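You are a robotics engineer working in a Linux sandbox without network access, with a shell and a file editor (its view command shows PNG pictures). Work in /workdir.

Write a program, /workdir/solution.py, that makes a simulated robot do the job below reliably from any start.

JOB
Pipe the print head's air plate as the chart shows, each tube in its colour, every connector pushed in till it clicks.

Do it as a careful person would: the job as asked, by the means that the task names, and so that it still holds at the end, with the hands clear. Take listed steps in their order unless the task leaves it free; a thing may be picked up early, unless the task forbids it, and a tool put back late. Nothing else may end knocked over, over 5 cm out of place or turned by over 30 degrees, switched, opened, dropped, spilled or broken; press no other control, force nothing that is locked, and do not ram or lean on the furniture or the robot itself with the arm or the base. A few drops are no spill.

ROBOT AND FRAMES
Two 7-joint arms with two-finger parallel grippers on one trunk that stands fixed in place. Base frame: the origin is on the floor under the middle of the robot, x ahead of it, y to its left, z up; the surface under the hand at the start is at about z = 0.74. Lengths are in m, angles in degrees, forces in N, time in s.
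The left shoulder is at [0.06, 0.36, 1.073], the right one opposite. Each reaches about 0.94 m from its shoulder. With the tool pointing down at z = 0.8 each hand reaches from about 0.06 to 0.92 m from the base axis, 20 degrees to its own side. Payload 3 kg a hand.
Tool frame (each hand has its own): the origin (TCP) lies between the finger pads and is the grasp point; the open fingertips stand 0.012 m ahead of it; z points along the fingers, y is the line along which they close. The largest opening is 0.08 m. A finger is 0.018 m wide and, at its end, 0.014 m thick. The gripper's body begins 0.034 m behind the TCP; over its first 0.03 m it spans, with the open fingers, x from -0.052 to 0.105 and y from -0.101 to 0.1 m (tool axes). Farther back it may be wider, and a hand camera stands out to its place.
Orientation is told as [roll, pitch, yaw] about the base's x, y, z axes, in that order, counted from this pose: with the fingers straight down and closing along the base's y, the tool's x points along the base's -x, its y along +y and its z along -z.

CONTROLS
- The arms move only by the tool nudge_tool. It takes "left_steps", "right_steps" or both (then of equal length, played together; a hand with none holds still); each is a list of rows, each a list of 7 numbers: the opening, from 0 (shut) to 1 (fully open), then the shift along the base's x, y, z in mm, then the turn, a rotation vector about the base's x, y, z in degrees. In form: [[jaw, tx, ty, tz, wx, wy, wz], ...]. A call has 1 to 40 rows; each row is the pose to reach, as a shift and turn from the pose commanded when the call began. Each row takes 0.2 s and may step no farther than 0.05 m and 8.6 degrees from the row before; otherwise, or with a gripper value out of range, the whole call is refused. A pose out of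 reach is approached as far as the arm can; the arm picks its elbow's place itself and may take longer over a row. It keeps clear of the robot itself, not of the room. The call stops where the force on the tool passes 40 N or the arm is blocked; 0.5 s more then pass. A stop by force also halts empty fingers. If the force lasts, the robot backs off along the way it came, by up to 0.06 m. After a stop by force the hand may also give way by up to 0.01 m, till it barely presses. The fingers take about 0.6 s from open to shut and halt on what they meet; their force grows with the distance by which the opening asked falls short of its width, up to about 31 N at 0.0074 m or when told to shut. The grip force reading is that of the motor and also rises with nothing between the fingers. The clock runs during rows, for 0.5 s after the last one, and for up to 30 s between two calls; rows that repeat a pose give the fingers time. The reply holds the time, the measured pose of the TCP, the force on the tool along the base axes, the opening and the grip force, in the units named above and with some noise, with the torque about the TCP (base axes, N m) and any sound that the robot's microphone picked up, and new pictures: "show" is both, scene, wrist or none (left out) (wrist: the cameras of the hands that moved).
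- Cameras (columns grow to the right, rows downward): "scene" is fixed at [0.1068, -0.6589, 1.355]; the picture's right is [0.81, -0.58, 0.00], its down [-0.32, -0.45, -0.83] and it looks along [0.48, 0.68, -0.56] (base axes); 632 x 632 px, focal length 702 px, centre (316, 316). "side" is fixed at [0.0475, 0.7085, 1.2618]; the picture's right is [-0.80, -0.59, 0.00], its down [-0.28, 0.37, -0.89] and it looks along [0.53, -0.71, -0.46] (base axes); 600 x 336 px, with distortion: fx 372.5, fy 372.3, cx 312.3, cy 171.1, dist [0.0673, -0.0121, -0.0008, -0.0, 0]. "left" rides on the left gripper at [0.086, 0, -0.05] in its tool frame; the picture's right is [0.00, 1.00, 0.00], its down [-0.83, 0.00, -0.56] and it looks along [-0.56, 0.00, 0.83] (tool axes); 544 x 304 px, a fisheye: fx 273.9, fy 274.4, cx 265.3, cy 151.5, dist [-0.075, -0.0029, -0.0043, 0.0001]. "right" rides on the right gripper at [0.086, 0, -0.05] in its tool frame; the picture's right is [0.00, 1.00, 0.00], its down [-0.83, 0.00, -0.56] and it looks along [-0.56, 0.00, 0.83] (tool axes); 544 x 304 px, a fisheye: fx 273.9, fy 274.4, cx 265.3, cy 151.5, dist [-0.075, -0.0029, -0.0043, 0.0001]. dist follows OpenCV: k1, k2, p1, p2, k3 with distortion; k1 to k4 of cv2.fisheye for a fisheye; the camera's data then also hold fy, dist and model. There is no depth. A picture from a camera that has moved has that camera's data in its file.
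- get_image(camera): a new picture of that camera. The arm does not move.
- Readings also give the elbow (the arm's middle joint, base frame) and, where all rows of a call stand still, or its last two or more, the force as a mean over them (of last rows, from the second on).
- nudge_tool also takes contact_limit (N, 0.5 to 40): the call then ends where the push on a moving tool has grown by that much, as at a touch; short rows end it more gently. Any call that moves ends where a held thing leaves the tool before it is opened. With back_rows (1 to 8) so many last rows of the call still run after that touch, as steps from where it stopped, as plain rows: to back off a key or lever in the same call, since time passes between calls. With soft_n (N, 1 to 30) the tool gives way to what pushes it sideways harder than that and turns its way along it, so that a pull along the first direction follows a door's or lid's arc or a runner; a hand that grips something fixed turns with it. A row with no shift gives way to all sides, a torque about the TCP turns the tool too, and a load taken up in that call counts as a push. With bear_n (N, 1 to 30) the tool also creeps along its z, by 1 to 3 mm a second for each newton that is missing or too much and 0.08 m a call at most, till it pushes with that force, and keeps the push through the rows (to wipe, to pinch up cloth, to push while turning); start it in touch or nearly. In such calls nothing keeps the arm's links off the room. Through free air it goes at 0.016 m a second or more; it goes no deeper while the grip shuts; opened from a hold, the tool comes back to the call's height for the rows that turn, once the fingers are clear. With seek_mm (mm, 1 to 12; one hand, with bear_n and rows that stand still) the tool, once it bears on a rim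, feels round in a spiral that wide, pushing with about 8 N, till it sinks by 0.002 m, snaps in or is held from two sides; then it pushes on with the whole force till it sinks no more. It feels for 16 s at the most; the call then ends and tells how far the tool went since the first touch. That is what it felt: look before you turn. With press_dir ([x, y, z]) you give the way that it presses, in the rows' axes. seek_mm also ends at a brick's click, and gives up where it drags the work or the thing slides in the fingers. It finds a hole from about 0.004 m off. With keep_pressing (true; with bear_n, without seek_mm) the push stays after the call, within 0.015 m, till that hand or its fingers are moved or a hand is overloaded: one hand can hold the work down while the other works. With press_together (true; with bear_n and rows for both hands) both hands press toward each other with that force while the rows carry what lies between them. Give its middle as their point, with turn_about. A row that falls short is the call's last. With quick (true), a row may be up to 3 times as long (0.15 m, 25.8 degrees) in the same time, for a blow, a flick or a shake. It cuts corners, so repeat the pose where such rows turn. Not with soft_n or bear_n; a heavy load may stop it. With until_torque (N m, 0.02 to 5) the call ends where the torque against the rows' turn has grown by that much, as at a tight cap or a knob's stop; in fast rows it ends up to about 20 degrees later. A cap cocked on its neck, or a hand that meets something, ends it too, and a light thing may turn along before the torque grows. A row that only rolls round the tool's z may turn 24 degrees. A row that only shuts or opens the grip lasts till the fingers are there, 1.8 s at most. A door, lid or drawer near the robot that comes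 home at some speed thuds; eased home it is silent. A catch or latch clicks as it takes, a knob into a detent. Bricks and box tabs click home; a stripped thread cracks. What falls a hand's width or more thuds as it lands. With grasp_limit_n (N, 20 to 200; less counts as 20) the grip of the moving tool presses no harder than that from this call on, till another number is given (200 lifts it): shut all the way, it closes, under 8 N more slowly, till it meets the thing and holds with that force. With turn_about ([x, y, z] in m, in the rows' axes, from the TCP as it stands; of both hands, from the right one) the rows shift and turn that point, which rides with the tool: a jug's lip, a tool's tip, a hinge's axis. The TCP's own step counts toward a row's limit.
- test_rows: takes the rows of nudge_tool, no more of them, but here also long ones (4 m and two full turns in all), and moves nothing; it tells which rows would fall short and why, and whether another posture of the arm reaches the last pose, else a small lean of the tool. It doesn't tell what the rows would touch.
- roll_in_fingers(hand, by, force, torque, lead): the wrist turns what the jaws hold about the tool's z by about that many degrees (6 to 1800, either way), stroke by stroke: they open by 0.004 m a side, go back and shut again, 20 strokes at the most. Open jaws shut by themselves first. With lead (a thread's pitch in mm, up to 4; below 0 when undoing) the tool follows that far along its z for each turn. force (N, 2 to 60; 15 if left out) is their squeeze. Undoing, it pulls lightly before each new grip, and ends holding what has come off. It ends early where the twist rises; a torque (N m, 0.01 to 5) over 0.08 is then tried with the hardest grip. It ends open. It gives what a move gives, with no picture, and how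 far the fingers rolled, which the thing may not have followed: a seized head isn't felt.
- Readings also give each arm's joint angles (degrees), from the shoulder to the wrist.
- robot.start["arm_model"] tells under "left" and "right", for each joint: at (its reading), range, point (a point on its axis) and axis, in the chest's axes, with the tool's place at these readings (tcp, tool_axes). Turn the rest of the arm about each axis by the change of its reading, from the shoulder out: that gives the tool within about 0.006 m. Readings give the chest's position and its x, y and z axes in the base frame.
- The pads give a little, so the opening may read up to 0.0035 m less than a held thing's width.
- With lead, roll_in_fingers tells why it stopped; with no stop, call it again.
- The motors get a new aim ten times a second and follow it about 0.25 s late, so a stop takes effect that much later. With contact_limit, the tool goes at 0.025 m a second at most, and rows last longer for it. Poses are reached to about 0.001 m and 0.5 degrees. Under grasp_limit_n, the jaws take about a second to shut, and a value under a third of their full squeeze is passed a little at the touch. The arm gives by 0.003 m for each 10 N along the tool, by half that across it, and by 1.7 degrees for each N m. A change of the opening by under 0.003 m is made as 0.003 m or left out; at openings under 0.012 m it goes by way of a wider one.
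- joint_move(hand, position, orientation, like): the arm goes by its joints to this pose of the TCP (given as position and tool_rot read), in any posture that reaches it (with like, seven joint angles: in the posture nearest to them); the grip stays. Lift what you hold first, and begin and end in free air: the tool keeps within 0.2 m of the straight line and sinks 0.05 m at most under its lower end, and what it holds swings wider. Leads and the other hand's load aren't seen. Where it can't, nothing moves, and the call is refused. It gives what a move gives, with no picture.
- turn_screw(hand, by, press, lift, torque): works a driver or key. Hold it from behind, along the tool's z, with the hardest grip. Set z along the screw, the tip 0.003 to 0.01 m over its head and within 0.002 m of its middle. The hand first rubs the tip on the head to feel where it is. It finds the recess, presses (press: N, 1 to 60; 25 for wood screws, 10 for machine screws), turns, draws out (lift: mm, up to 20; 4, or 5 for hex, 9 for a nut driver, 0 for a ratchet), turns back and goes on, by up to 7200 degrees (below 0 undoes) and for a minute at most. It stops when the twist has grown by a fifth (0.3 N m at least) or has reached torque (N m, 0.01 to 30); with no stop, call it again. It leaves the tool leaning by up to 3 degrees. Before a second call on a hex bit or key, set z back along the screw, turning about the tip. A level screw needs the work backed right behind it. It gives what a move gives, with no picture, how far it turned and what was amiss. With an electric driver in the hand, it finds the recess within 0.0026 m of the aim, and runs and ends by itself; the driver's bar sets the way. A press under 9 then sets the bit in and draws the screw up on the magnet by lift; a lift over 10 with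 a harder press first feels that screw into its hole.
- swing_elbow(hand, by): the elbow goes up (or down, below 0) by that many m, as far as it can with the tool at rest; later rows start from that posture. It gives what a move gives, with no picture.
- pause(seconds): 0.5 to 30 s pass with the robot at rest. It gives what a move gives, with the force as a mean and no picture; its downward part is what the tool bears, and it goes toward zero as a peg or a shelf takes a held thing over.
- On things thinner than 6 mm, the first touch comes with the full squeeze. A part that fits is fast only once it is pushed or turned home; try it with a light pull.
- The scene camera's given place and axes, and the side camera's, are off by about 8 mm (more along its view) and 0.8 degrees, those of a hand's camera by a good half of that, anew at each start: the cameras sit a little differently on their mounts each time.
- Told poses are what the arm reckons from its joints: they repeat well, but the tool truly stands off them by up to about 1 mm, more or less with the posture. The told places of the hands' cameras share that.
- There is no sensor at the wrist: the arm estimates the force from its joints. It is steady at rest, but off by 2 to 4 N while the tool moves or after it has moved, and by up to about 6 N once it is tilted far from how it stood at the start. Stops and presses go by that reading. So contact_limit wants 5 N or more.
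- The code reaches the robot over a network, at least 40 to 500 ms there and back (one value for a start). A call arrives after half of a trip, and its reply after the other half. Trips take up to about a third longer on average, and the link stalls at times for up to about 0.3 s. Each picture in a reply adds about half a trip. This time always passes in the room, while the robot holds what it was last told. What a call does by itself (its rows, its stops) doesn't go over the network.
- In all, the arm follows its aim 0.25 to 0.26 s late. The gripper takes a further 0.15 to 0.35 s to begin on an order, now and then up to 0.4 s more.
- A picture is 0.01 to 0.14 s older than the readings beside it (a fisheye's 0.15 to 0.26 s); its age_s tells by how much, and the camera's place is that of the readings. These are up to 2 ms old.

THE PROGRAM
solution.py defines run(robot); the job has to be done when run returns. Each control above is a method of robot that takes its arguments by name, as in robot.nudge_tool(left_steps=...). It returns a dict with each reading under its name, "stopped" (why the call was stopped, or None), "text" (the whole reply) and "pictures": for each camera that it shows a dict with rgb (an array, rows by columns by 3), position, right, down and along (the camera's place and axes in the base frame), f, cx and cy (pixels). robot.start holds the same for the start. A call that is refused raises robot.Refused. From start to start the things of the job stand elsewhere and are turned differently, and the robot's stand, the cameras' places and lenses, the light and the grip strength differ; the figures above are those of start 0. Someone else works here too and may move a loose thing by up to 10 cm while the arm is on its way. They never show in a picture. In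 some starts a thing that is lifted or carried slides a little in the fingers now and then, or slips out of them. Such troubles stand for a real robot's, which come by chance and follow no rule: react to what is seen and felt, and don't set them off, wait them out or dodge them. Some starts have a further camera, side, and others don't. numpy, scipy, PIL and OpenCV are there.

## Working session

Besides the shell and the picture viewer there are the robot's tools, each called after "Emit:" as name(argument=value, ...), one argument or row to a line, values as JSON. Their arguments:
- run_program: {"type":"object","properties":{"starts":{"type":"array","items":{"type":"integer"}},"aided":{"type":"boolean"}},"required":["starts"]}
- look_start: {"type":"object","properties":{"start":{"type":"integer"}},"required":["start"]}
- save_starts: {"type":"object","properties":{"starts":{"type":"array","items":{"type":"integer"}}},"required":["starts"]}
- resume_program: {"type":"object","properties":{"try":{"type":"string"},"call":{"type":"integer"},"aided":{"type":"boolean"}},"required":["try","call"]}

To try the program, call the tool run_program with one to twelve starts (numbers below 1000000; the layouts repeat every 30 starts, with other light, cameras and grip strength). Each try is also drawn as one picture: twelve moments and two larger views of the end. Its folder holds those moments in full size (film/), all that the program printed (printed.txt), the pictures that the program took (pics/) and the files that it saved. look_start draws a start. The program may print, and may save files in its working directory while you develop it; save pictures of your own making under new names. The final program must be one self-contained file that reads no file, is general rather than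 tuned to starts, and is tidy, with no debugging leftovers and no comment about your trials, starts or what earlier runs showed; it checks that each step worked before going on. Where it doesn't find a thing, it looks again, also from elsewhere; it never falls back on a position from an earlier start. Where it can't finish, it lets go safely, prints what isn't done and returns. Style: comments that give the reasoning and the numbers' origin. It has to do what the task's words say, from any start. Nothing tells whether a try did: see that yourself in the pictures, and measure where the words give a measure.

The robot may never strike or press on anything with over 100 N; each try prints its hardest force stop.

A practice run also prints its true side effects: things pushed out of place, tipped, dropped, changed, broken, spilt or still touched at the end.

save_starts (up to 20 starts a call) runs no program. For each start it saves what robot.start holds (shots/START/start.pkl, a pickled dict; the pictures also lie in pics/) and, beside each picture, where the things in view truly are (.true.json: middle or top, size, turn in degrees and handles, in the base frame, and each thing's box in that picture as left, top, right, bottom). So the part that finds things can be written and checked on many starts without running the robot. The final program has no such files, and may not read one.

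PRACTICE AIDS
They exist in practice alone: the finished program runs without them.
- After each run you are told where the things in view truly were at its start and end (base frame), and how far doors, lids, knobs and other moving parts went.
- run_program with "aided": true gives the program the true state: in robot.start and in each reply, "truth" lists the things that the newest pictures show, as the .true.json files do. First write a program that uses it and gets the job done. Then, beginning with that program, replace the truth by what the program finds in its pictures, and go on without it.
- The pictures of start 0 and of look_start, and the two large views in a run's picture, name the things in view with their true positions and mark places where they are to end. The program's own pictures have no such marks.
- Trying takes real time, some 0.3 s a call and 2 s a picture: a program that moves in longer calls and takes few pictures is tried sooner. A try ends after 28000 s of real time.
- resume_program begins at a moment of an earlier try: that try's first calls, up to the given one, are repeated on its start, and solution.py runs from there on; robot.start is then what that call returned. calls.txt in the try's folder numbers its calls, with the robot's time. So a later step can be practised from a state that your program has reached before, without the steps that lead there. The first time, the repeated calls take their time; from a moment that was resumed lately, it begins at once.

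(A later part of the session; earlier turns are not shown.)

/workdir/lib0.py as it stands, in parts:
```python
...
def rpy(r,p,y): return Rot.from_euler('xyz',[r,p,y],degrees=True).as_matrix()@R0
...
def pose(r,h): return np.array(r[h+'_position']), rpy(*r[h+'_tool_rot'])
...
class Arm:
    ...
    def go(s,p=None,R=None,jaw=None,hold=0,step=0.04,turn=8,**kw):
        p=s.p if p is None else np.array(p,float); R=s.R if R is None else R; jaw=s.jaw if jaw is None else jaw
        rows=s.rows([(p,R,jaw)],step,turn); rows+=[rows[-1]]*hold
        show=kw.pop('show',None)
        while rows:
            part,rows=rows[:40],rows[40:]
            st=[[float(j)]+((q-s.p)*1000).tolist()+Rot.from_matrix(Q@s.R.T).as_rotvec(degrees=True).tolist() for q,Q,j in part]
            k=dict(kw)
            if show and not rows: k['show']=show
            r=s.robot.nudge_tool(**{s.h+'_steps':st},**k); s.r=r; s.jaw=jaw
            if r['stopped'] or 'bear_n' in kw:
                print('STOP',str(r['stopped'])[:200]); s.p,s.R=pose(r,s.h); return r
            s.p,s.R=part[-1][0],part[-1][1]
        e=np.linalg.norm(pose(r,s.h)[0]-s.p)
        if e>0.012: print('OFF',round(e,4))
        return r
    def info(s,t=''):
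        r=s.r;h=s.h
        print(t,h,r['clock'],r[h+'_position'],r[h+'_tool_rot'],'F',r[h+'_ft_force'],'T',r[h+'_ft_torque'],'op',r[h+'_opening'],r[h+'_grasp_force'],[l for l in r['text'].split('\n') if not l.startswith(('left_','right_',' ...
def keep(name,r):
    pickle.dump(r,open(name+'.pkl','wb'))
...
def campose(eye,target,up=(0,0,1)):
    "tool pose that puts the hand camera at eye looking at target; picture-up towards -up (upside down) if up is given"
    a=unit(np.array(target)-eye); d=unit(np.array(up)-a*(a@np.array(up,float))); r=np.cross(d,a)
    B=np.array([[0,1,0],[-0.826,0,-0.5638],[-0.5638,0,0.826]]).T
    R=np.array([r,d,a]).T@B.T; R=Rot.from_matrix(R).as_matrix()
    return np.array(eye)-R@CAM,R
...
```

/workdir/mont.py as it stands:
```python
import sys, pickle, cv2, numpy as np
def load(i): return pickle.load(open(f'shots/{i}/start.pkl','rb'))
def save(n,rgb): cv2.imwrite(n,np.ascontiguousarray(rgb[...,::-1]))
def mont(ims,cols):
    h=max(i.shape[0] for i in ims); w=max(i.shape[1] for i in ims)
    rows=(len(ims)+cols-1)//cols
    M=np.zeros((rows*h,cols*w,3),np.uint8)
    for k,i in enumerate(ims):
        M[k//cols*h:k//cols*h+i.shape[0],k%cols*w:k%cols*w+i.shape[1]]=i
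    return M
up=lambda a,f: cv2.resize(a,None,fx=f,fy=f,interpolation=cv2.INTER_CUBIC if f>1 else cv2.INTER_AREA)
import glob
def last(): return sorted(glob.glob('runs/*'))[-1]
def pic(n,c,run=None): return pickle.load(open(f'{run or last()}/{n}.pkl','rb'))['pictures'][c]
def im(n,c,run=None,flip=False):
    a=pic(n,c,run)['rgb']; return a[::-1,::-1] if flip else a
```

View /workdir/v/a.png

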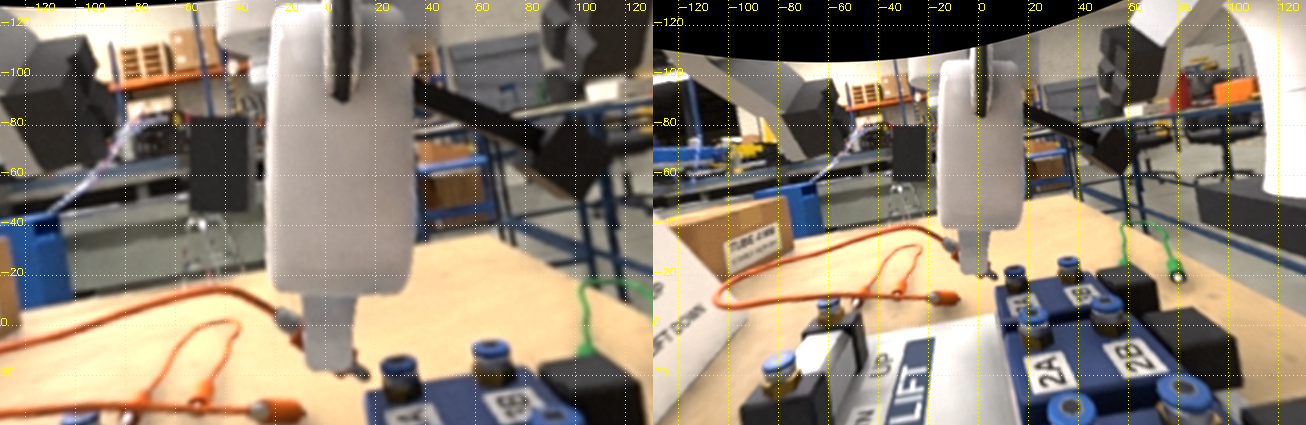

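Emit:
resume_program(
  try="007_start0",
  call=28,
  aided=true,
)

```text
start 0: the program ran to its end; ended at 78 s after 35 calls; force stops 0; side effects: air pluga is still touched; picture: runs/008_start0/film.png
truly, at the start (base frame, m): black air tube middle [0.392, 0.361, 0.743]; black tube connector middle [0.394, 0.256, 0.746], turned 31.0 degrees; black tube connector middle [0.433, 0.265, 0.746], turned -178.0 degrees; green air tube middle [0.722, 0.356, 0.744]; green tube connector middle [0.756, 0.254, 0.746], turned -155.0 degrees; green tube connector middle [0.781, 0.276, 0.746], turned -157.0 degrees; orange air tube middle [0.682, 0.364, 0.744]; orange tube connector middle [0.658, 0.264, 0.746], turned 174.0 degrees; orange tube connector middle [0.683, 0.261, 0.747], turned -153.0 degrees; green air tube middle [0.362, -0.285, 0.742]; green tube connector middle [0.387, -0.183, 0.746], turned -24.0 degrees; green tube connector middle [0.423, -0.2, 0.746], turned -24.0 degrees; orange air tube middle [0.516, -0.326, 0.743]; orange tube connector middle [0.526, -0.222, 0.746], turned 87.0 degrees; orange tube connector middle [0.564, -0.234, 0.746], turned 2.0 degrees; green air tube middle [0.477, 0.37, 0.743]
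truly, at the end (base frame, m): black air tube middle [0.392, 0.361, 0.743]; black tube connector middle [0.394, 0.256, 0.746], turned 31.0 degrees; black tube connector middle [0.433, 0.265, 0.746], turned -178.0 degrees; green air tube middle [0.722, 0.356, 0.744]; green tube connector middle [0.756, 0.254, 0.746], turned -155.0 degrees; green tube connector middle [0.781, 0.276, 0.746], turned -157.0 degrees; orange air tube middle [0.682, 0.364, 0.744]; orange tube connector middle [0.658, 0.264, 0.746], turned 174.0 degrees; orange tube connector middle [0.683, 0.261, 0.747], turned -153.0 degrees; green air tube middle [0.362, -0.285, 0.742]; green tube connector middle [0.387, -0.183, 0.746], turned -24.0 degrees; green tube connector middle [0.423, -0.2, 0.746], turned -24.0 degrees; orange air tube middle [0.617, -0.11, 0.834]; orange tube connector middle [0.536, -0.119, 0.833], turned -5.0 degrees; orange tube connector middle [0.581, -0.189, 0.751], turned -14.0 degrees; green air tube middle [0.477, 0.37, 0.743]
.5, -0.2] F [1.1, 1.2, 22.9] T [0.09, -0.18, -0.03] op 0.012 30.9 []
12 right 59.8 [0.5311, -0.1182, 0.8229] [-0.1, -10.6, -0.3] F [2.6, 1.0, 24.5] T [-0.09, -0.24, -0.1] op 0.012 31.0 []
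OFF 0.0123
13 right 60.6 [0.5315, -0.1185, 0.8223] [-0.2, -10.7, -0.3] F [2.4, 0.7, 26.6] T [-0.06, -0.3, -0.06] op 0.012 31.3 []
OFF 0.0128
14 right 61.5 [0.5323, -0.1183, 0.8211] [-0.1, -10.8, -0.3] F [3.6, -0.2, 27.6] T [0.23, -0.32, -0.11] op 0.012 30.9 []
OFF 0.0128
     o [0.538, -0.118, 0.813] 25 -6.0 [0.79, 0.837] tool [-4.1  0.3  9. ]
0 right 63.7 [0.5323, -0.1183, 0.821] [-0.1, -10.8, -0.3] F [5.9, 0.0, 22.5] T [0.23, -0.39, -0.11] op 0.012 30.9 []
1 right 64.6 [0.5322, -0.1183, 0.821] [-0.1, -10.8, -0.3] F [7.0, 0.3, 17.4] T [0.23, -0.44, -0.11] op 0.012 30.8 []
2 right 65.5 [0.5322, -0.1183, 0.8211] [-0.2, -10.7, -0.3] F [8.3, 0.5, 12.4] T [0.23, -0.43, -0.1] op 0.012 30.9 []
3 right 66.5 [0.5319, -0.1184, 0.8212] [-0.2, -10.6, -0.2] F [8.1, 0.4, 7.3] T [0.22, -0.46, -0.09] op 0.012 30.9 []
4 right 67.3 [0.531, -0.1187, 0.8218] [-0.2, -10.4, -0.2] F [4.8, 1.2, 4.0] T [0.26, -0.57, -0.11] op 0.012 31.0 []
5 right 68.2 [0.5302, -0.1185, 0.8223] [-0.3, -10.3, -0.1] F [5.1, 1.0, 1.4] T [0.06, -0.24, -0.13] op 0.012 30.7 []
6 right 69.1 [0.5299, -0.1184, 0.8225] [-0.4, -10.1, -0.1] F [4.9, 0.9, -4.2] T [0.05, -0.19, -0.11] op 0.012 31.1 []
7 right 70.0 [0.5286, -0.1186, 0.8231] [-0.3, -9.9, -0.1] F [1.9, 1.1, -5.4] T [0.18, -0.29, -0.08] op 0.012 31.6 []
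8 right 70.9 [0.5289, -0.1199, 0.8276] [-0.3, -9.8, -0.1] F [-0.6, -0.5, -2.1] T [0.04, -0.15, -0.14] op 0.012 31.0 []
9 right 71.8 [0.5285, -0.1194, 0.8292] [-0.4, -9.8, -0.1] F [-1.1, -1.5, -1.6] T [0.04, -0.17, -0.16] op 0.012 31.0 []
10 right 72.7 [0.5288, -0.1195, 0.8311] [-0.4, -9.8, -0.1] F [-0.9, -0.8, -2.0] T [-0.02, -0.13, -0.02] op 0.012 30.8 []
11 right 73.6 [0.5287, -0.1193, 0.8333] [-0.3, -9.8, -0.1] F [-0.7, -1.1, -2.3] T [-0.04, -0.12, -0.08] op 0.012 31.7 []
12 right 74.5 [0.5287, -0.1194, 0.835] [-0.4, -9.8, -0.1] F [-1.0, -0.2, -2.1] T [-0.03, -0.26, -0.03] op 0.012 31.4 []
13 right 75.4 [0.5288, -0.1194, 0.8369] [-0.3, -9.8, -0.1] F [0.0, 0.2, -1.4] T [0.09, -0.08, 0.01] op 0.012 31.6 []
14 right 76.3 [0.5287, -0.1192, 0.839] [-0.3, -9.8, -0.1] F [-0.6, -0.6, -1.0] T [0.06, -0.19, 0.01] op 0.012 30.6 []
15 right 77.2 [0.5288, -0.1195, 0.8408] [-0.3, -9.8, -0.1] F [-0.4, 1.1, -1.8] T [-0.23, -0.13, -0.15] op 0.012 31.1 []
     o [0.536, -0.119, 0.833] 14 -5.0 [0.809, 0.856] tool [-5.7  0.6  8.8]
```

```bash
cd /workdir; grep -v OFF runs/008_start0/printed.txt | head -14 | cut -c1-120; cat >> lib0.py <<'E'
def held(A,pr=True):
    r=A.r; p,R=pose(r,A.h)
    ts=[t for t in r['truth'] if 'connector' in t['name']]
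    t=sorted(ts,key=lambda t:np.linalg.norm(np.array(t['centre'])-p))[0]
    if pr: print('    ',t['name'][:1],t['centre'],t['tilt'],t['yaw'],'tool',((np.array(t['centre'])-p)@R*1000).round(1))
    return np.array(t['centre']),t['tilt']
E
sed -i "s/if e>0.012: print/if e>0.02: print/" lib0.py
cat > exp.py <<'E'
def run(robot):
    A=Arm(robot,'right')
    c=np.array([.526,-.222,.7465]); az=73.5; a=np.array([np.cos(np.radians(az)),np.sin(np.radians(az)),0])
    al=40
    R=rpy(0,90-al,az-180)
    A.go(c+[0,0,.15],R,jaw=0.35); A.info()
    g=c-a*0.005+[0,0,.0085]
    A.go(g+[0,0,.02],hold=1); A.info()
    A.go(g-[0,0,.003],contact_limit=6,hold=1); A.info()
    A.go(A.p+[0,0,.0005])
    keep('a4',A.go(jaw=0,hold=3,show='wrist')); A.info()
    A.go(A.p+[0,0,.12],hold=1,show='wrist'); A.info(); held(A)
    R2=rpy(0,-al,30)
    A.go([.52,-.12,.88],R2,hold=2,show='wrist'); A.info(); cc,_=held(A)
    port=np.array([.531,-.119,.796])
    keep('a5',A.go(A.p+port+[0,0,.023+.004]-cc,hold=1,show='wrist')); A.info(); held(A)
    p0=A.p.copy()
    for off in ([.0025,0,0],[0,.0025,0],[-.003,-.002,0]):
        print('OFFSET',off)
        A.go(p0+off,R2,hold=1)
        A.go(hold=2,bear_n=24,seek_mm=4,press_dir=[0,0,-1],show='wrist'); A.info(); held(A)
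        A.go(A.p+[0,0,.008]); A.info(); A.go(A.p+[0,0,.008]); A.info();  A.go(A.p+[0,0,.008],show='wrist'); A.info(); cc,_=held(A)
        p0=A.p+port+[0,0,.027]-cc
E
sed -i "s/str(r\['stopped'\])\[:200\]/str(r['stopped'])[:400]/" lib0.py
cat lib0.py exp.py > solution.py
```

```text
 right 46.9 [0.5286, -0.1192, 0.8363] [-0.4, -9.8, -0.1] F [-1.4, 0.4, -1.2] T [0.09, -0.18, 0.09] op 0.0118 30.9 []
     o [0.536, -0.119, 0.826] 11 -4.0 [0.803, 0.85] tool [-5.5  0.3 11.4]
0 right 48.8 [0.5287, -0.1197, 0.8303] [-0.3, -9.8, -0.1] F [-1.2, 0.1, -1.2] T [0.09, -0.24, 0.14] op 0.0118 30.7 []
1 right 49.7 [0.5286, -0.1194, 0.8288] [-0.3, -9.8, -0.1] F [-0.8, 0.2, -1.2] T [0.1, -0.19, 0.07] op 0.0118 31.3 []
2 right 50.6 [0.5285, -0.1194, 0.828] [-0.3, -9.8, -0.1] F [-2.3, 0.3, 1.0] T [0.1, -0.25, 0.06] op 0.0118 30.9 []
3 right 51.6 [0.5285, -0.1194, 0.828] [-0.4, -9.8, -0.1] F [-2.8, 0.3, 4.5] T [0.09, -0.25, 0.06] op 0.0118 31.0 []
4 right 52.5 [0.5287, -0.1193, 0.8279] [-0.3, -9.9, -0.1] F [-3.7, 0.1, 9.3] T [0.09, -0.24, 0.06] op 0.0118 30.7 []
5 right 53.4 [0.529, -0.1188, 0.8269] [-0.3, -10.0, -0.1] F [-2.6, 0.4, 8.5] T [0.12, -0.36, 0.1] op 0.012 31.3 []
6 right 54.3 [0.529, -0.1188, 0.8267] [-0.2, -10.0, -0.1] F [-2.2, 0.9, 11.7] T [0.16, -0.32, 0.09] op 0.012 31.4 []
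7 right 55.2 [0.5293, -0.1185, 0.8246] [-0.2, -10.1, -0.1] F [-0.3, 1.0, 10.7] T [0.12, -0.25, 0.03] op 0.012 30.7 []
8 right 56.2 [0.5293, -0.1185, 0.8246] [-0.2, -10.1, -0.1] F [-1.5, 0.4, 13.5] T [0.12, -0.25, 0.01] op 0.012 30.9 []
9 right 57.0 [0.5297, -0.1185, 0.8243] [-0.2, -10.2, -0.2] F [-2.2, 0.7, 17.5] T [0.15, -0.24, 0.03] op 0.012 31.4 []
10 right 57.9 [0.5299, -0.1185, 0.8239] [-0.2, -10.4, -0.2] F [-0.3, -0.8, 20.4] T [0.13, -0.16, 0.1] op 0.012 31.1 []
11 right 58.9 [0.5302, -0.1186, 0.8236] [-0.1, -10.5, -0.2] F [1.1, 1.2, 22.9] T [0.09, -0.18, -0.03] op 0.012 30.9 []
```

Emit:
run_program(
  starts=[0],
  aided=true,
)

```text
start 0: the program ran to its end; ended at 51 s after 23 calls; force stops 0; side effects: air pluga is still touched; picture: runs/009_start0/film.png
truly, at the start (base frame, m): black air tube middle [0.392, 0.361, 0.743]; black tube connector middle [0.394, 0.256, 0.746], turned 31.0 degrees; black tube connector middle [0.433, 0.265, 0.746], turned -178.0 degrees; green air tube middle [0.722, 0.356, 0.744]; green tube connector middle [0.756, 0.254, 0.746], turned -155.0 degrees; green tube connector middle [0.781, 0.276, 0.746], turned -157.0 degrees; orange air tube middle [0.682, 0.364, 0.744]; orange tube connector middle [0.658, 0.264, 0.746], turned 174.0 degrees; orange tube connector middle [0.683, 0.261, 0.747], turned -153.0 degrees; green air tube middle [0.362, -0.285, 0.742]; green tube connector middle [0.387, -0.183, 0.746], turned -24.0 degrees; green tube connector middle [0.423, -0.2, 0.746], turned -24.0 degrees; orange air tube middle [0.516, -0.326, 0.743]; orange tube connector middle [0.526, -0.222, 0.746], turned 87.0 degrees; orange tube connector middle [0.564, -0.234, 0.746], turned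 2.0 degrees; green air tube middle [0.477, 0.37, 0.743]
truly, at the end (base frame, m): black air tube middle [0.392, 0.361, 0.743]; black tube connector middle [0.394, 0.256, 0.746], turned 31.0 degrees; black tube connector middle [0.433, 0.265, 0.746], turned -178.0 degrees; green air tube middle [0.722, 0.356, 0.744]; green tube connector middle [0.756, 0.254, 0.746], turned -155.0 degrees; green tube connector middle [0.781, 0.276, 0.746], turned -157.0 degrees; orange air tube middle [0.682, 0.364, 0.744]; orange tube connector middle [0.658, 0.264, 0.746], turned 174.0 degrees; orange tube connector middle [0.683, 0.261, 0.747], turned -153.0 degrees; green air tube middle [0.362, -0.285, 0.742]; green tube connector middle [0.387, -0.183, 0.746], turned -24.0 degrees; green tube connector middle [0.423, -0.2, 0.746], turned -24.0 degrees; orange air tube middle [0.584, -0.082, 0.834]; orange tube connector middle [0.525, -0.127, 0.833], turned 30.0 degrees; orange tube connector middle [0.581, -0.171, 0.751], turned 4.0 degrees; green air tube middle [0.477, 0.37, 0.743]
0.0025, 0, 0]
STOP stopped in row 3 (right hand): it sank and bears again, or is held from two sides; the commanded pose is now the measured one
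 right 27.4 [0.5229, -0.1222, 0.8127] [-0.3, -42.6, 30.0] F [0.2, 0.3, -1.4] T [0.04, -0.11, 0.07] op 0.0117 30.6 ['the right tool went since the first touch: [-0.0042, 0.0014, -0.0101]', 'heard: snap']
     o [0.53, -0.118, 0.809] 1 30.0 tool [-3.6  0.1  8.3]
 right 28.4 [0.5229, -0.1221, 0.8135] [-0.5, -42.0, 30.1] F [0.5, 1.5, -17.6] T [-0.06, -0.15, -0.05] op 0.0117 30.8 []
 right 29.3 [0.5233, -0.122, 0.829] [-0.4, -42.6, 30.0] F [-3.1, -1.2, -0.6] T [0.22, -0.23, -0.05] op 0.0117 31.1 ['heard: pop']
 right 30.2 [0.523, -0.1222, 0.8363] [-0.4, -42.5, 30.1] F [-1.1, -0.7, -0.4] T [0.14, -0.23, -0.15] op 0.0117 30.8 []
     o [0.53, -0.118, 0.833] 1 30.0 tool [-3.8  0.2  7.9]
OFFSET [0, 0.0025, 0]
STOP stopped in row 3 (right hand): it sank and bears again, or is held from two sides; the commanded pose is now the measured one
 right 37.4 [0.5233, -0.122, 0.8127] [-0.1, -42.2, 30.0] F [-1.2, -1.2, -0.6] T [0.08, -0.08, 0.13] op 0.0116 30.6 ['the right tool went since the first touch: [-0.0012, -0.0014, -0.0084]', 'heard: snap']
     o [0.53, -0.118, 0.809] 2 30.0 tool [-3.3  0.1  8. ]
 right 38.4 [0.5236, -0.1218, 0.814] [-0.2, -41.6, 30.0] F [0.2, 1.4, -18.2] T [0.1, -0.21, -0.06] op 0.0116 31.3 []
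 right 39.3 [0.5237, -0.122, 0.8296] [-0.1, -42.1, 29.9] F [-1.3, -1.5, -1.9] T [0.06, -0.24, 0.0] op 0.0116 31.1 ['heard: pop']
 right 40.2 [0.5238, -0.1222, 0.8366] [-0.1, -42.1, 30.0] F [-1.4, -0.9, -0.3] T [0.05, -0.15, -0.19] op 0.0116 30.5 []
     o [0.531, -0.118, 0.833] 2 30.0 tool [-3.8  0.1  8.3]
OFFSET [-0.003, -0.002, 0]
STOP stopped in row 3 (right hand): it sank and bears again, or is held from two sides; the commanded pose is now the measured one
 right 47.8 [0.5183, -0.1316, 0.8127] [-0.4, -41.2, 30.2] F [-2.3, -0.3, 0.6] T [0.07, -0.16, 0.05] op 0.0117 31.1 ['the right tool went since the first touch: [-0.003, -0.0064, -0.0093]']
     o [0.525, -0.127, 0.81] 5 30.0 tool [-4.3  0.7  7.4]
 right 48.9 [0.5185, -0.1315, 0.8208] [-0.4, -41.2, 30.1] F [-2.0, -0.3, -0.3] T [-0.07, -0.18, -0.19] op 0.0117 30.9 []
 right 49.9 [0.5185, -0.1316, 0.8284] [-0.4, -41.2, 30.1] F [-1.6, -0.4, -0.5] T [-0.07, -0.23, -0.24] op 0.0117 31.0 []
 right 50.8 [0.5186, -0.1316, 0.8368] [-0.4, -41.2, 30.2] F [-2.4, -0.2, -0.4] T [0.07, -0.25, -0.16] op 0.0117 31.1 []
     o [0.525, -0.127, 0.833] 5 30.0 tool [-3.4  0.8  8. ]
```

```bash
cd /workdir; head -14 runs/009_start0/printed.txt | cut -c1-150; cat runs/009_start0/calls.txt | head -12 | tr '\n' ';'; python3 -c "
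from mont import *
r='runs/009_start0'
save('v/a.png',mont([up(im('a4','right',r,1),1.5),up(im('a5','right',r,1),1.5)],2))
print(pickle.load(open(r+'/a5.pkl','rb'))['right_joint angles'],pickle.load(open(r+'/a4.pkl','rb'))['right_joint angles'])
"
```

```text
 right 3.7 [0.5259, -0.2216, 0.8966] [0.6, 49.9, -106.2] F [-0.1, -2.9, -0.8] T [0.31, -0.29, 0.08] op 0.0282 0.0 []
 right 5.4 [0.5242, -0.2268, 0.7749] [-0.2, 50.1, -106.7] F [-2.1, -0.5, -0.4] T [0.06, -0.27, -0.26] op 0.0282 0.0 []
STOP stopped in row 2 (right hand): the force on the tool changed by as much as was asked; the commanded pose now lies on the row's line, as far along
 right 7.3 [0.5243, -0.2263, 0.7548] [-0.2, 50.0, -106.7] F [-2.4, -1.3, -0.1] T [0.12, -0.3, -0.09] op 0.0282 0.0 []
 right 10.2 [0.5244, -0.2263, 0.7549] [-0.2, 50.0, -106.7] F [-2.5, -1.3, -0.2] T [0.12, -0.31, -0.1] op 0.0117 31.0 []
 right 11.7 [0.5248, -0.2267, 0.8754] [-0.2, 50.0, -106.8] F [-2.4, -0.3, -1.7] T [0.14, -0.24, -0.19] op 0.0117 30.6 []
     o [0.526, -0.222, 0.867] 90 29.0 tool [-3.3 -0.2  9.1]
 right 16.8 [0.5205, -0.1202, 0.88] [-0.1, -39.9, 30.2] F [-1.8, -2.4, 0.3] T [0.1, -0.13, 0.02] op 0.0117 31.0 []
     o [0.527, -0.116, 0.876] 1 30.0 tool [-3.4  0.4  8. ]
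 right 18.2 [0.5243, -0.1234, 0.8265] [0.0, -39.9, 30.1] F [-0.6, -2.1, 0.7] T [0.13, 0.04, 0.12] op 0.0117 30.2 []
     o [0.531, -0.119, 0.822] 1 30.0 tool [-3.3  0.4  8.6]
OFFSET [0.0025, 0, 0]
STOP stopped in row 3 (right hand): it sank and bears again, or is held from two sides; the commanded pose is now the measured one
 right 27.4 [0.5229, -0.1222, 0.8127] [-0.3, -42.6, 30.0] F [0.2, 0.3, -1.4] T [0.04, -0.11, 0.07] op 0.0117 30.6 ['the right tool went since the firs
1 3.7 s nudge_tool;2 5.4 s nudge_tool;3 7.3 s nudge_tool;4 8.2 s nudge_tool;5 10.2 s nudge_tool;6 11.7 s nudge_tool;7 16.8 s nudge_tool;8 18.2 s nudge_tool;9 19.4 s nudge_tool;10 27.4 s nudge_tool;11 28.4 s nudge_tool;12 29.3 s nudge_tool;[55.2, 23.8, -23.9, 130.5, 156.8, 13.5, -149.0] [2.8, 30.8, 2.9, 134.6, 98.8, 44.6, 18.9]
```

View /workdir/v/a.png

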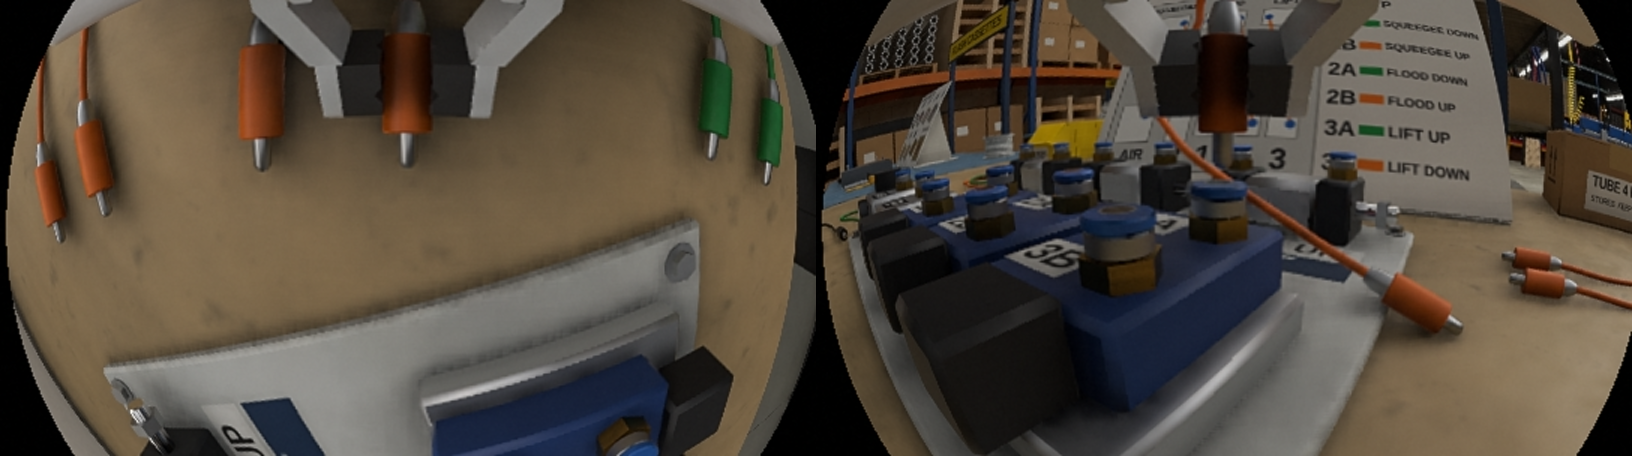

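```bash
cd /workdir; cat > exp.py <<'E'
def others(r):
    return [(t['centre'],t['tilt'],t['yaw']) for t in r['truth'] if 'connector' in t['name'] and t['centre'][2]>0.76]
def run(robot):
    A=Arm(robot,'right'); B=Arm(robot,'left')
    c=np.array([.526,-.222,.7465]); az=73.5
    R=rpy(0,0,az-180)
    A.go(c+[0,0,.15],R,jaw=0.3); A.info()
    A.go(c+[0,0,.03]); A.go(c+[0,0,.007],contact_limit=6,hold=1); A.info()
    A.go(jaw=0,hold=3); A.info()
    p,Q=campose(np.array([.36,.2,1.12]),(.52,-.1,1.08))
    B.go(p,Q); B.info()
    A.go([.526,-.222,1.1],step=.025)
    A.go([.52,-.1,1.25],rpy(0,0,0),step=.02,hold=1); A.info()
    for k in range(8):
        r=robot.get_image(camera='left'); print(r['clock'],others(r))
    keep('a0',r); keep('s0',A.go(show='both'))
    for pit in (45,-40):
        A.go(R=rpy(0,pit,0),turn=5,hold=5); A.info()
        for k in range(3):
            r=robot.get_image(camera='left'); print(r['clock'],others(r))
        keep(f'a{pit}',r); keep(f's{pit}',A.go(show='both'))
E
cat lib0.py exp.py > solution.py
```

```text
(no output)
```

Emit:
run_program(
  starts=[0],
  aided=true,
)

```text
start 0: the program crashed; ended at 20 s after 8 calls; force stops 0; side effects: air pluga is still touched; picture: runs/010_start0/film.png
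truly, at the start (base frame, m): black air tube middle [0.392, 0.361, 0.743]; black tube connector middle [0.394, 0.256, 0.746], turned 31.0 degrees; black tube connector middle [0.433, 0.265, 0.746], turned -178.0 degrees; green air tube middle [0.722, 0.356, 0.744]; green tube connector middle [0.756, 0.254, 0.746], turned -155.0 degrees; green tube connector middle [0.781, 0.276, 0.746], turned -157.0 degrees; orange air tube middle [0.682, 0.364, 0.744]; orange tube connector middle [0.658, 0.264, 0.746], turned 174.0 degrees; orange tube connector middle [0.683, 0.261, 0.747], turned -153.0 degrees; green air tube middle [0.362, -0.285, 0.742]; green tube connector middle [0.387, -0.183, 0.746], turned -24.0 degrees; green tube connector middle [0.423, -0.2, 0.746], turned -24.0 degrees; orange air tube middle [0.516, -0.326, 0.743]; orange tube connector middle [0.526, -0.222, 0.746], turned 87.0 degrees; orange tube connector middle [0.564, -0.234, 0.746], turned 2.0 degrees; green air tube middle [0.477, 0.37, 0.743]
truly, at the end (base frame, m): black air tube middle [0.392, 0.361, 0.743]; black tube connector middle [0.394, 0.256, 0.746], turned 31.0 degrees; black tube connector middle [0.433, 0.265, 0.746], turned -178.0 degrees; green air tube middle [0.722, 0.356, 0.744]; green tube connector middle [0.756, 0.254, 0.746], turned -155.0 degrees; green tube connector middle [0.781, 0.276, 0.746], turned -157.0 degrees; orange air tube middle [0.682, 0.364, 0.744]; orange tube connector middle [0.658, 0.264, 0.746], turned 174.0 degrees; orange tube connector middle [0.683, 0.261, 0.747], turned -153.0 degrees; green air tube middle [0.362, -0.285, 0.742]; green tube connector middle [0.387, -0.183, 0.746], turned -24.0 degrees; green tube connector middle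 [0.423, -0.2, 0.746], turned -24.0 degrees; orange air tube middle [0.587, -0.09, 1.099]; orange tube connector middle [0.52, -0.1, 1.242], turned -92.0 degrees; orange tube connector middle [0.593, -0.047, 0.922], turned -163.0 degrees; green air tube middle [0.477, 0.37, 0.743]
 right 3.8 [0.5257, -0.2223, 0.8964] [0.0, 0.3, -106.6] F [0.9, -0.5, -1.1] T [0.18, -0.06, 0.01] op 0.0242 0.0 []
 right 7.0 [0.5253, -0.2221, 0.7537] [0.0, 0.2, -106.5] F [-2.2, 0.1, 0.2] T [0.1, -0.41, 0.15] op 0.0242 0.1 []
 right 8.9 [0.5253, -0.2221, 0.7537] [0.0, 0.2, -106.5] F [-2.1, 0.2, 0.4] T [0.1, -0.4, 0.15] op 0.0117 31.0 []
 left 11.6 [0.4038, 0.1172, 1.1526] [0.1, -49.0, -61.9] F [3.4, 3.0, -0.2] T [-0.15, 0.08, -0.57] op 0.08 0.1 []
 right 19.1 [0.5197, -0.1004, 1.2497] [0.0, 0.0, -0.1] F [-1.6, -0.3, -2.0] T [0.06, -0.4, -0.15] op 0.0118 31.2 []
Traceback (most recent call last):
  File "solution.py", line 98, in run
    r=robot.get_image(camera='left'); print(r['clock'],others(r))
                                            ~^^^^^^^^^
KeyError: 'clock'
```

```bash
cd /workdir; python3 -c "
from mont import *
print(open(last()+'/printed.txt').read()[:800])
save('v/a.png',mont([im('a0','left',flip=1),im('a45','left',flip=1),im('a-40','left',flip=1),im('s0','right',flip=1),im('s45','right',flip=1),im('s-40','right',flip=1)],3))
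"
```

```text
 right 3.8 [0.5257, -0.2223, 0.8964] [0.0, 0.3, -106.6] F [0.9, -0.5, -1.1] T [0.18, -0.06, 0.01] op 0.0242 0.0 []
 right 7.0 [0.5253, -0.2221, 0.7537] [0.0, 0.2, -106.5] F [-2.2, 0.1, 0.2] T [0.1, -0.41, 0.15] op 0.0242 0.1 []
 right 8.9 [0.5253, -0.2221, 0.7537] [0.0, 0.2, -106.5] F [-2.1, 0.2, 0.4] T [0.1, -0.4, 0.15] op 0.0117 31.0 []
 left 11.6 [0.4038, 0.1172, 1.1526] [0.1, -49.0, -61.9] F [3.4, 3.0, -0.2] T [-0.15, 0.08, -0.57] op 0.08 0.1 []
 right 19.1 [0.5197, -0.1004, 1.2497] [0.0, 0.0, -0.1] F [-1.6, -0.3, -2.0] T [0.06, -0.4, -0.15] op 0.0118 31.2 []
Traceback (most recent call last):
  File "<string>", line 4, in <module>
    save('v/a.png',mont([im('a0','left',flip=1),im('a45','left',flip=1),im('a-40','left',flip=1),im('s0','right',flip=1),im('s45','right',flip=1),im('s-40','right',flip=1)],3))
                         ~~^^^^^^^^^^^^^^^^^^^^
  File "/workdir/mont.py", line 16, in im
    a=pic(n,c,run)['rgb']; return a[::-1,::-1] if flip else a
      ~~~^^^^^^^^^
  File "/workdir/mont.py", line 14, in pic
    def pic(n,c,run=None): return pickle.load(open(f'{run or last()}/{n}.pkl','rb'))['pictures'][c]
                                              ~~~~^^^^^^^^^^^^^^^^^^^^^^^^^^^^^^^^^
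FileNotFoundError: [Errno 2] No such file or directory: 'runs/010_start0/a0.pkl'
```

View /workdir/v/a.png

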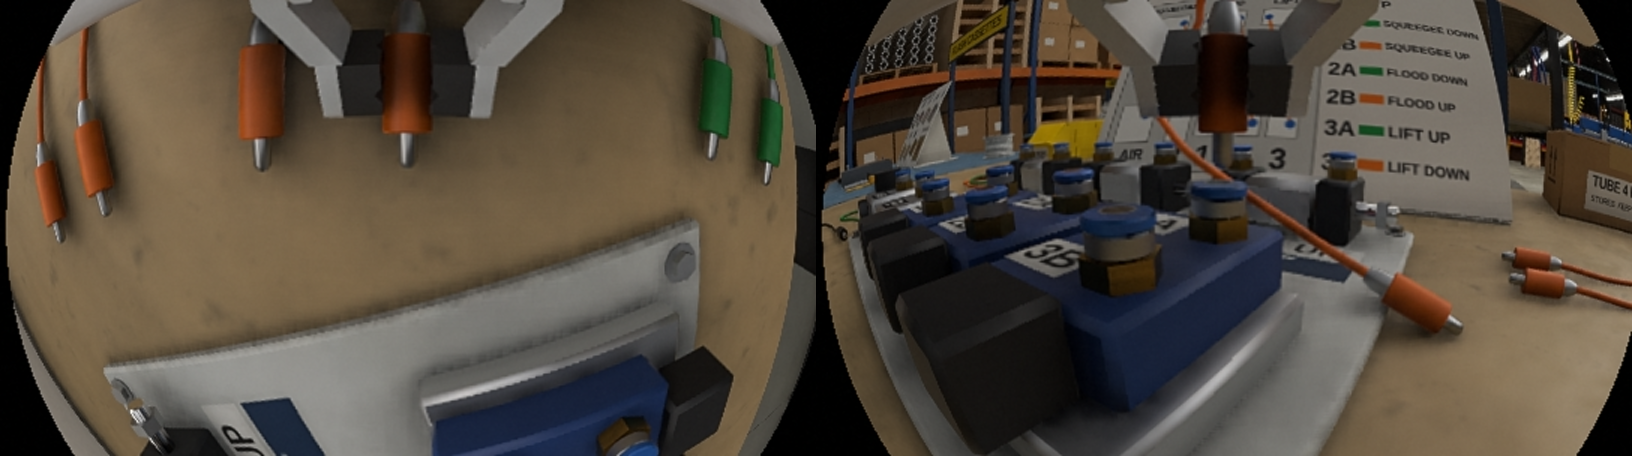

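```bash
cd /workdir && ls && cat lib0.py && cat exp.py && cat mont.py
```

```text
cal0.pkl
exp.py
lib0.py
mont.py
pics
runs
shots
solution.py
start0
t1.py
t2.py
t3.py
v
import time, pickle, os
import numpy as np, cv2
from scipy.spatial.transform import Rotation as Rot
R0=np.diag([-1.,1.,-1.])
def rpy(r,p,y): return Rot.from_euler('xyz',[r,p,y],degrees=True).as_matrix()@R0
def rv(v): return Rot.from_rotvec(np.array(v,float),degrees=True).as_matrix()
def unit(v): v=np.asarray(v,float); return v/np.linalg.norm(v)
def pose(r,h): return np.array(r[h+'_position']), rpy(*r[h+'_tool_rot'])
def project(cam,P):
    P=np.asarray(P,float); d=P-cam['position']
    x,y,z=d@cam['right'],d@cam['down'],d@cam['along']
    fy=cam.get('fy',cam['f'])
    if cam.get('model')=='fisheye':
        r=np.hypot(x,y)+1e-12; t=np.arctan2(r,z); k=cam['dist']
        s=t*(1+k[0]*t**2+k[1]*t**4+k[2]*t**6+k[3]*t**8)/r
        return np.stack([cam['cx']+cam['f']*x*s,cam['cy']+fy*y*s],-1)
    x,y=x/z,y/z
    if cam.get('model')=='radial':
        k=cam['dist']; r2=x*x+y*y; s=1+k[0]*r2+k[1]*r2**2+k[4]*r2**3
        x,y=x*s+2*k[2]*x*y+k[3]*(r2+2*x*x),y*s+k[2]*(r2+2*y*y)+2*k[3]*x*y
    return np.stack([cam['cx']+cam['f']*x,cam['cy']+fy*y],-1)
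def rays(cam,uv):
    uv=np.asarray(uv,float); x=(uv[...,0]-cam['cx'])/cam['f']; y=(uv[...,1]-cam['cy'])/cam.get('fy',cam['f'])
    if cam.get('model')=='fisheye':
        k=cam['dist']; r=np.hypot(x,y)+1e-12; t=r.copy()
        for _ in range(12): t=r/(1+k[0]*t**2+k[1]*t**4+k[2]*t**6+k[3]*t**8)
        v=np.stack([x/r*np.sin(t),y/r*np.sin(t),np.cos(t)],-1)
    else:
        v=np.stack([x,y,np.ones_like(x)],-1); v/=np.linalg.norm(v,axis=-1,keepdims=True)
    return v@np.array([cam['right'],cam['down'],cam['along']])
def hit(cam,uv,z):
    d=rays(cam,uv); return cam['position']+d*((z-cam['position'][2])/d[...,2])[...,None]
class Arm:
    def __init__(s,robot,h):
        s.robot,s.h=robot,h; s.r=robot.start; s.p,s.R=pose(robot.start,h); s.jaw=min(1,robot.start[h+'_opening']/0.08)
        if robot.start[h+'_grasp_force']>5: s.jaw=0
    def rows(s,wps,step=0.04,turn=8):
        out=[]; p,R=s.p,s.R
        for q,Q,j in wps:
            w=Rot.from_matrix(Q@R.T).as_rotvec(degrees=True)
            n=max(1,int(np.ceil(max(np.linalg.norm(q-p)/step,np.linalg.norm(w)/turn))))
            for i in range(1,n+1): out.append((p+(q-p)*i/n,rv(w*i/n)@R,j))
            p,R=q,Q
        return out
    def go(s,p=None,R=None,jaw=None,hold=0,step=0.04,turn=8,**kw):
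        p=s.p if p is None else np.array(p,float); R=s.R if R is None else R; jaw=s.jaw if jaw is None else jaw
        rows=s.rows([(p,R,jaw)],step,turn); rows+=[rows[-1]]*hold
        show=kw.pop('show',None)
        while rows:
            part,rows=rows[:40],rows[40:]
            st=[[float(j)]+((q-s.p)*1000).tolist()+Rot.from_matrix(Q@s.R.T).as_rotvec(degrees=True).tolist() for q,Q,j in part]
            k=dict(kw)
            if show and not rows: k['show']=show
            r=s.robot.nudge_tool(**{s.h+'_steps':st},**k); s.r=r; s.jaw=jaw
            if r['stopped'] or 'bear_n' in kw:
                print('STOP',str(r['stopped'])[:400]); s.p,s.R=pose(r,s.h); return r
            s.p,s.R=part[-1][0],part[-1][1]
        e=np.linalg.norm(pose(r,s.h)[0]-s.p)
        if e>0.02: print('OFF',round(e,4))
        return r
    def info(s,t=''):
        r=s.r;h=s.h
        print(t,h,r['clock'],r[h+'_position'],r[h+'_tool_rot'],'F',r[h+'_ft_force'],'T',r[h+'_ft_torque'],'op',r[h+'_opening'],r[h+'_grasp_force'],[l for l in r['text'].split('\n') if not l.startswith(('left_','right_','chest','clock','left j','right j','stopped'))])
def keep(name,r):
    pickle.dump(r,open(name+'.pkl','wb'))
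CAM=np.array([0.086,0,-0.05]); ALONG=unit([-0.5638,0,0.826])
def lookpose(target,dist,R):
    return np.array(target)-R@(ALONG*dist+CAM)
def campose(eye,target,up=(0,0,1)):
    "tool pose that puts the hand camera at eye looking at target; picture-up towards -up (upside down) if up is given"
    a=unit(np.array(target)-eye); d=unit(np.array(up)-a*(a@np.array(up,float))); r=np.cross(d,a)
    B=np.array([[0,1,0],[-0.826,0,-0.5638],[-0.5638,0,0.826]]).T
    R=np.array([r,d,a]).T@B.T; R=Rot.from_matrix(R).as_matrix()
    return np.array(eye)-R@CAM,R
def truth(r,n='connector'):
    for t in r.get('truth',{}).get('things',[]) if isinstance(r.get('truth'),dict) else r.get('truth',[]):
        if n in t['name']: print('   ',{k:v for k,v in t.items() if k not in('box',)})
def held(A,pr=True):
    r=A.r; p,R=pose(r,A.h)
    ts=[t for t in r['truth'] if 'connector' in t['name']]
    t=sorted(ts,key=lambda t:np.linalg.norm(np.array(t['centre'])-p))[0]
    if pr: print('    ',t['name'][:1],t['centre'],t['tilt'],t['yaw'],'tool',((np.array(t['centre'])-p)@R*1000).round(1))
    return np.array(t['centre']),t['tilt']
def others(r):
    return [(t['centre'],t['tilt'],t['yaw']) for t in r['truth'] if 'connector' in t['name'] and t['centre'][2]>0.76]
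def run(robot):
    A=Arm(robot,'right'); B=Arm(robot,'left')
    c=np.array([.526,-.222,.7465]); az=73.5
    R=rpy(0,0,az-180)
    A.go(c+[0,0,.15],R,jaw=0.3); A.info()
    A.go(c+[0,0,.03]); A.go(c+[0,0,.007],contact_limit=6,hold=1); A.info()
    A.go(jaw=0,hold=3); A.info()
    p,Q=campose(np.array([.36,.2,1.12]),(.52,-.1,1.08))
    B.go(p,Q); B.info()
    A.go([.526,-.222,1.1],step=.025)
    A.go([.52,-.1,1.25],rpy(0,0,0),step=.02,hold=1); A.info()
    for k in range(8):
        r=robot.get_image(camera='left'); print(r['clock'],others(r))
    keep('a0',r); keep('s0',A.go(show='both'))
    for pit in (45,-40):
        A.go(R=rpy(0,pit,0),turn=5,hold=5); A.info()
        for k in range(3):
            r=robot.get_image(camera='left'); print(r['clock'],others(r))
        keep(f'a{pit}',r); keep(f's{pit}',A.go(show='both'))
import sys, pickle, cv2, numpy as np
def load(i): return pickle.load(open(f'shots/{i}/start.pkl','rb'))
def save(n,rgb): cv2.imwrite(n,np.ascontiguousarray(rgb[...,::-1]))
def mont(ims,cols):
    h=max(i.shape[0] for i in ims); w=max(i.shape[1] for i in ims)
    rows=(len(ims)+cols-1)//cols
    M=np.zeros((rows*h,cols*w,3),np.uint8)
    for k,i in enumerate(ims):
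        M[k//cols*h:k//cols*h+i.shape[0],k%cols*w:k%cols*w+i.shape[1]]=i
    return M
up=lambda a,f: cv2.resize(a,None,fx=f,fy=f,interpolation=cv2.INTER_CUBIC if f>1 else cv2.INTER_AREA)
import glob
def last(): return sorted(glob.glob('runs/*'))[-1]
def pic(n,c,run=None): return pickle.load(open(f'{run or last()}/{n}.pkl','rb'))['pictures'][c]
def im(n,c,run=None,flip=False):
    a=pic(n,c,run)['rgb']; return a[::-1,::-1] if flip else a
```

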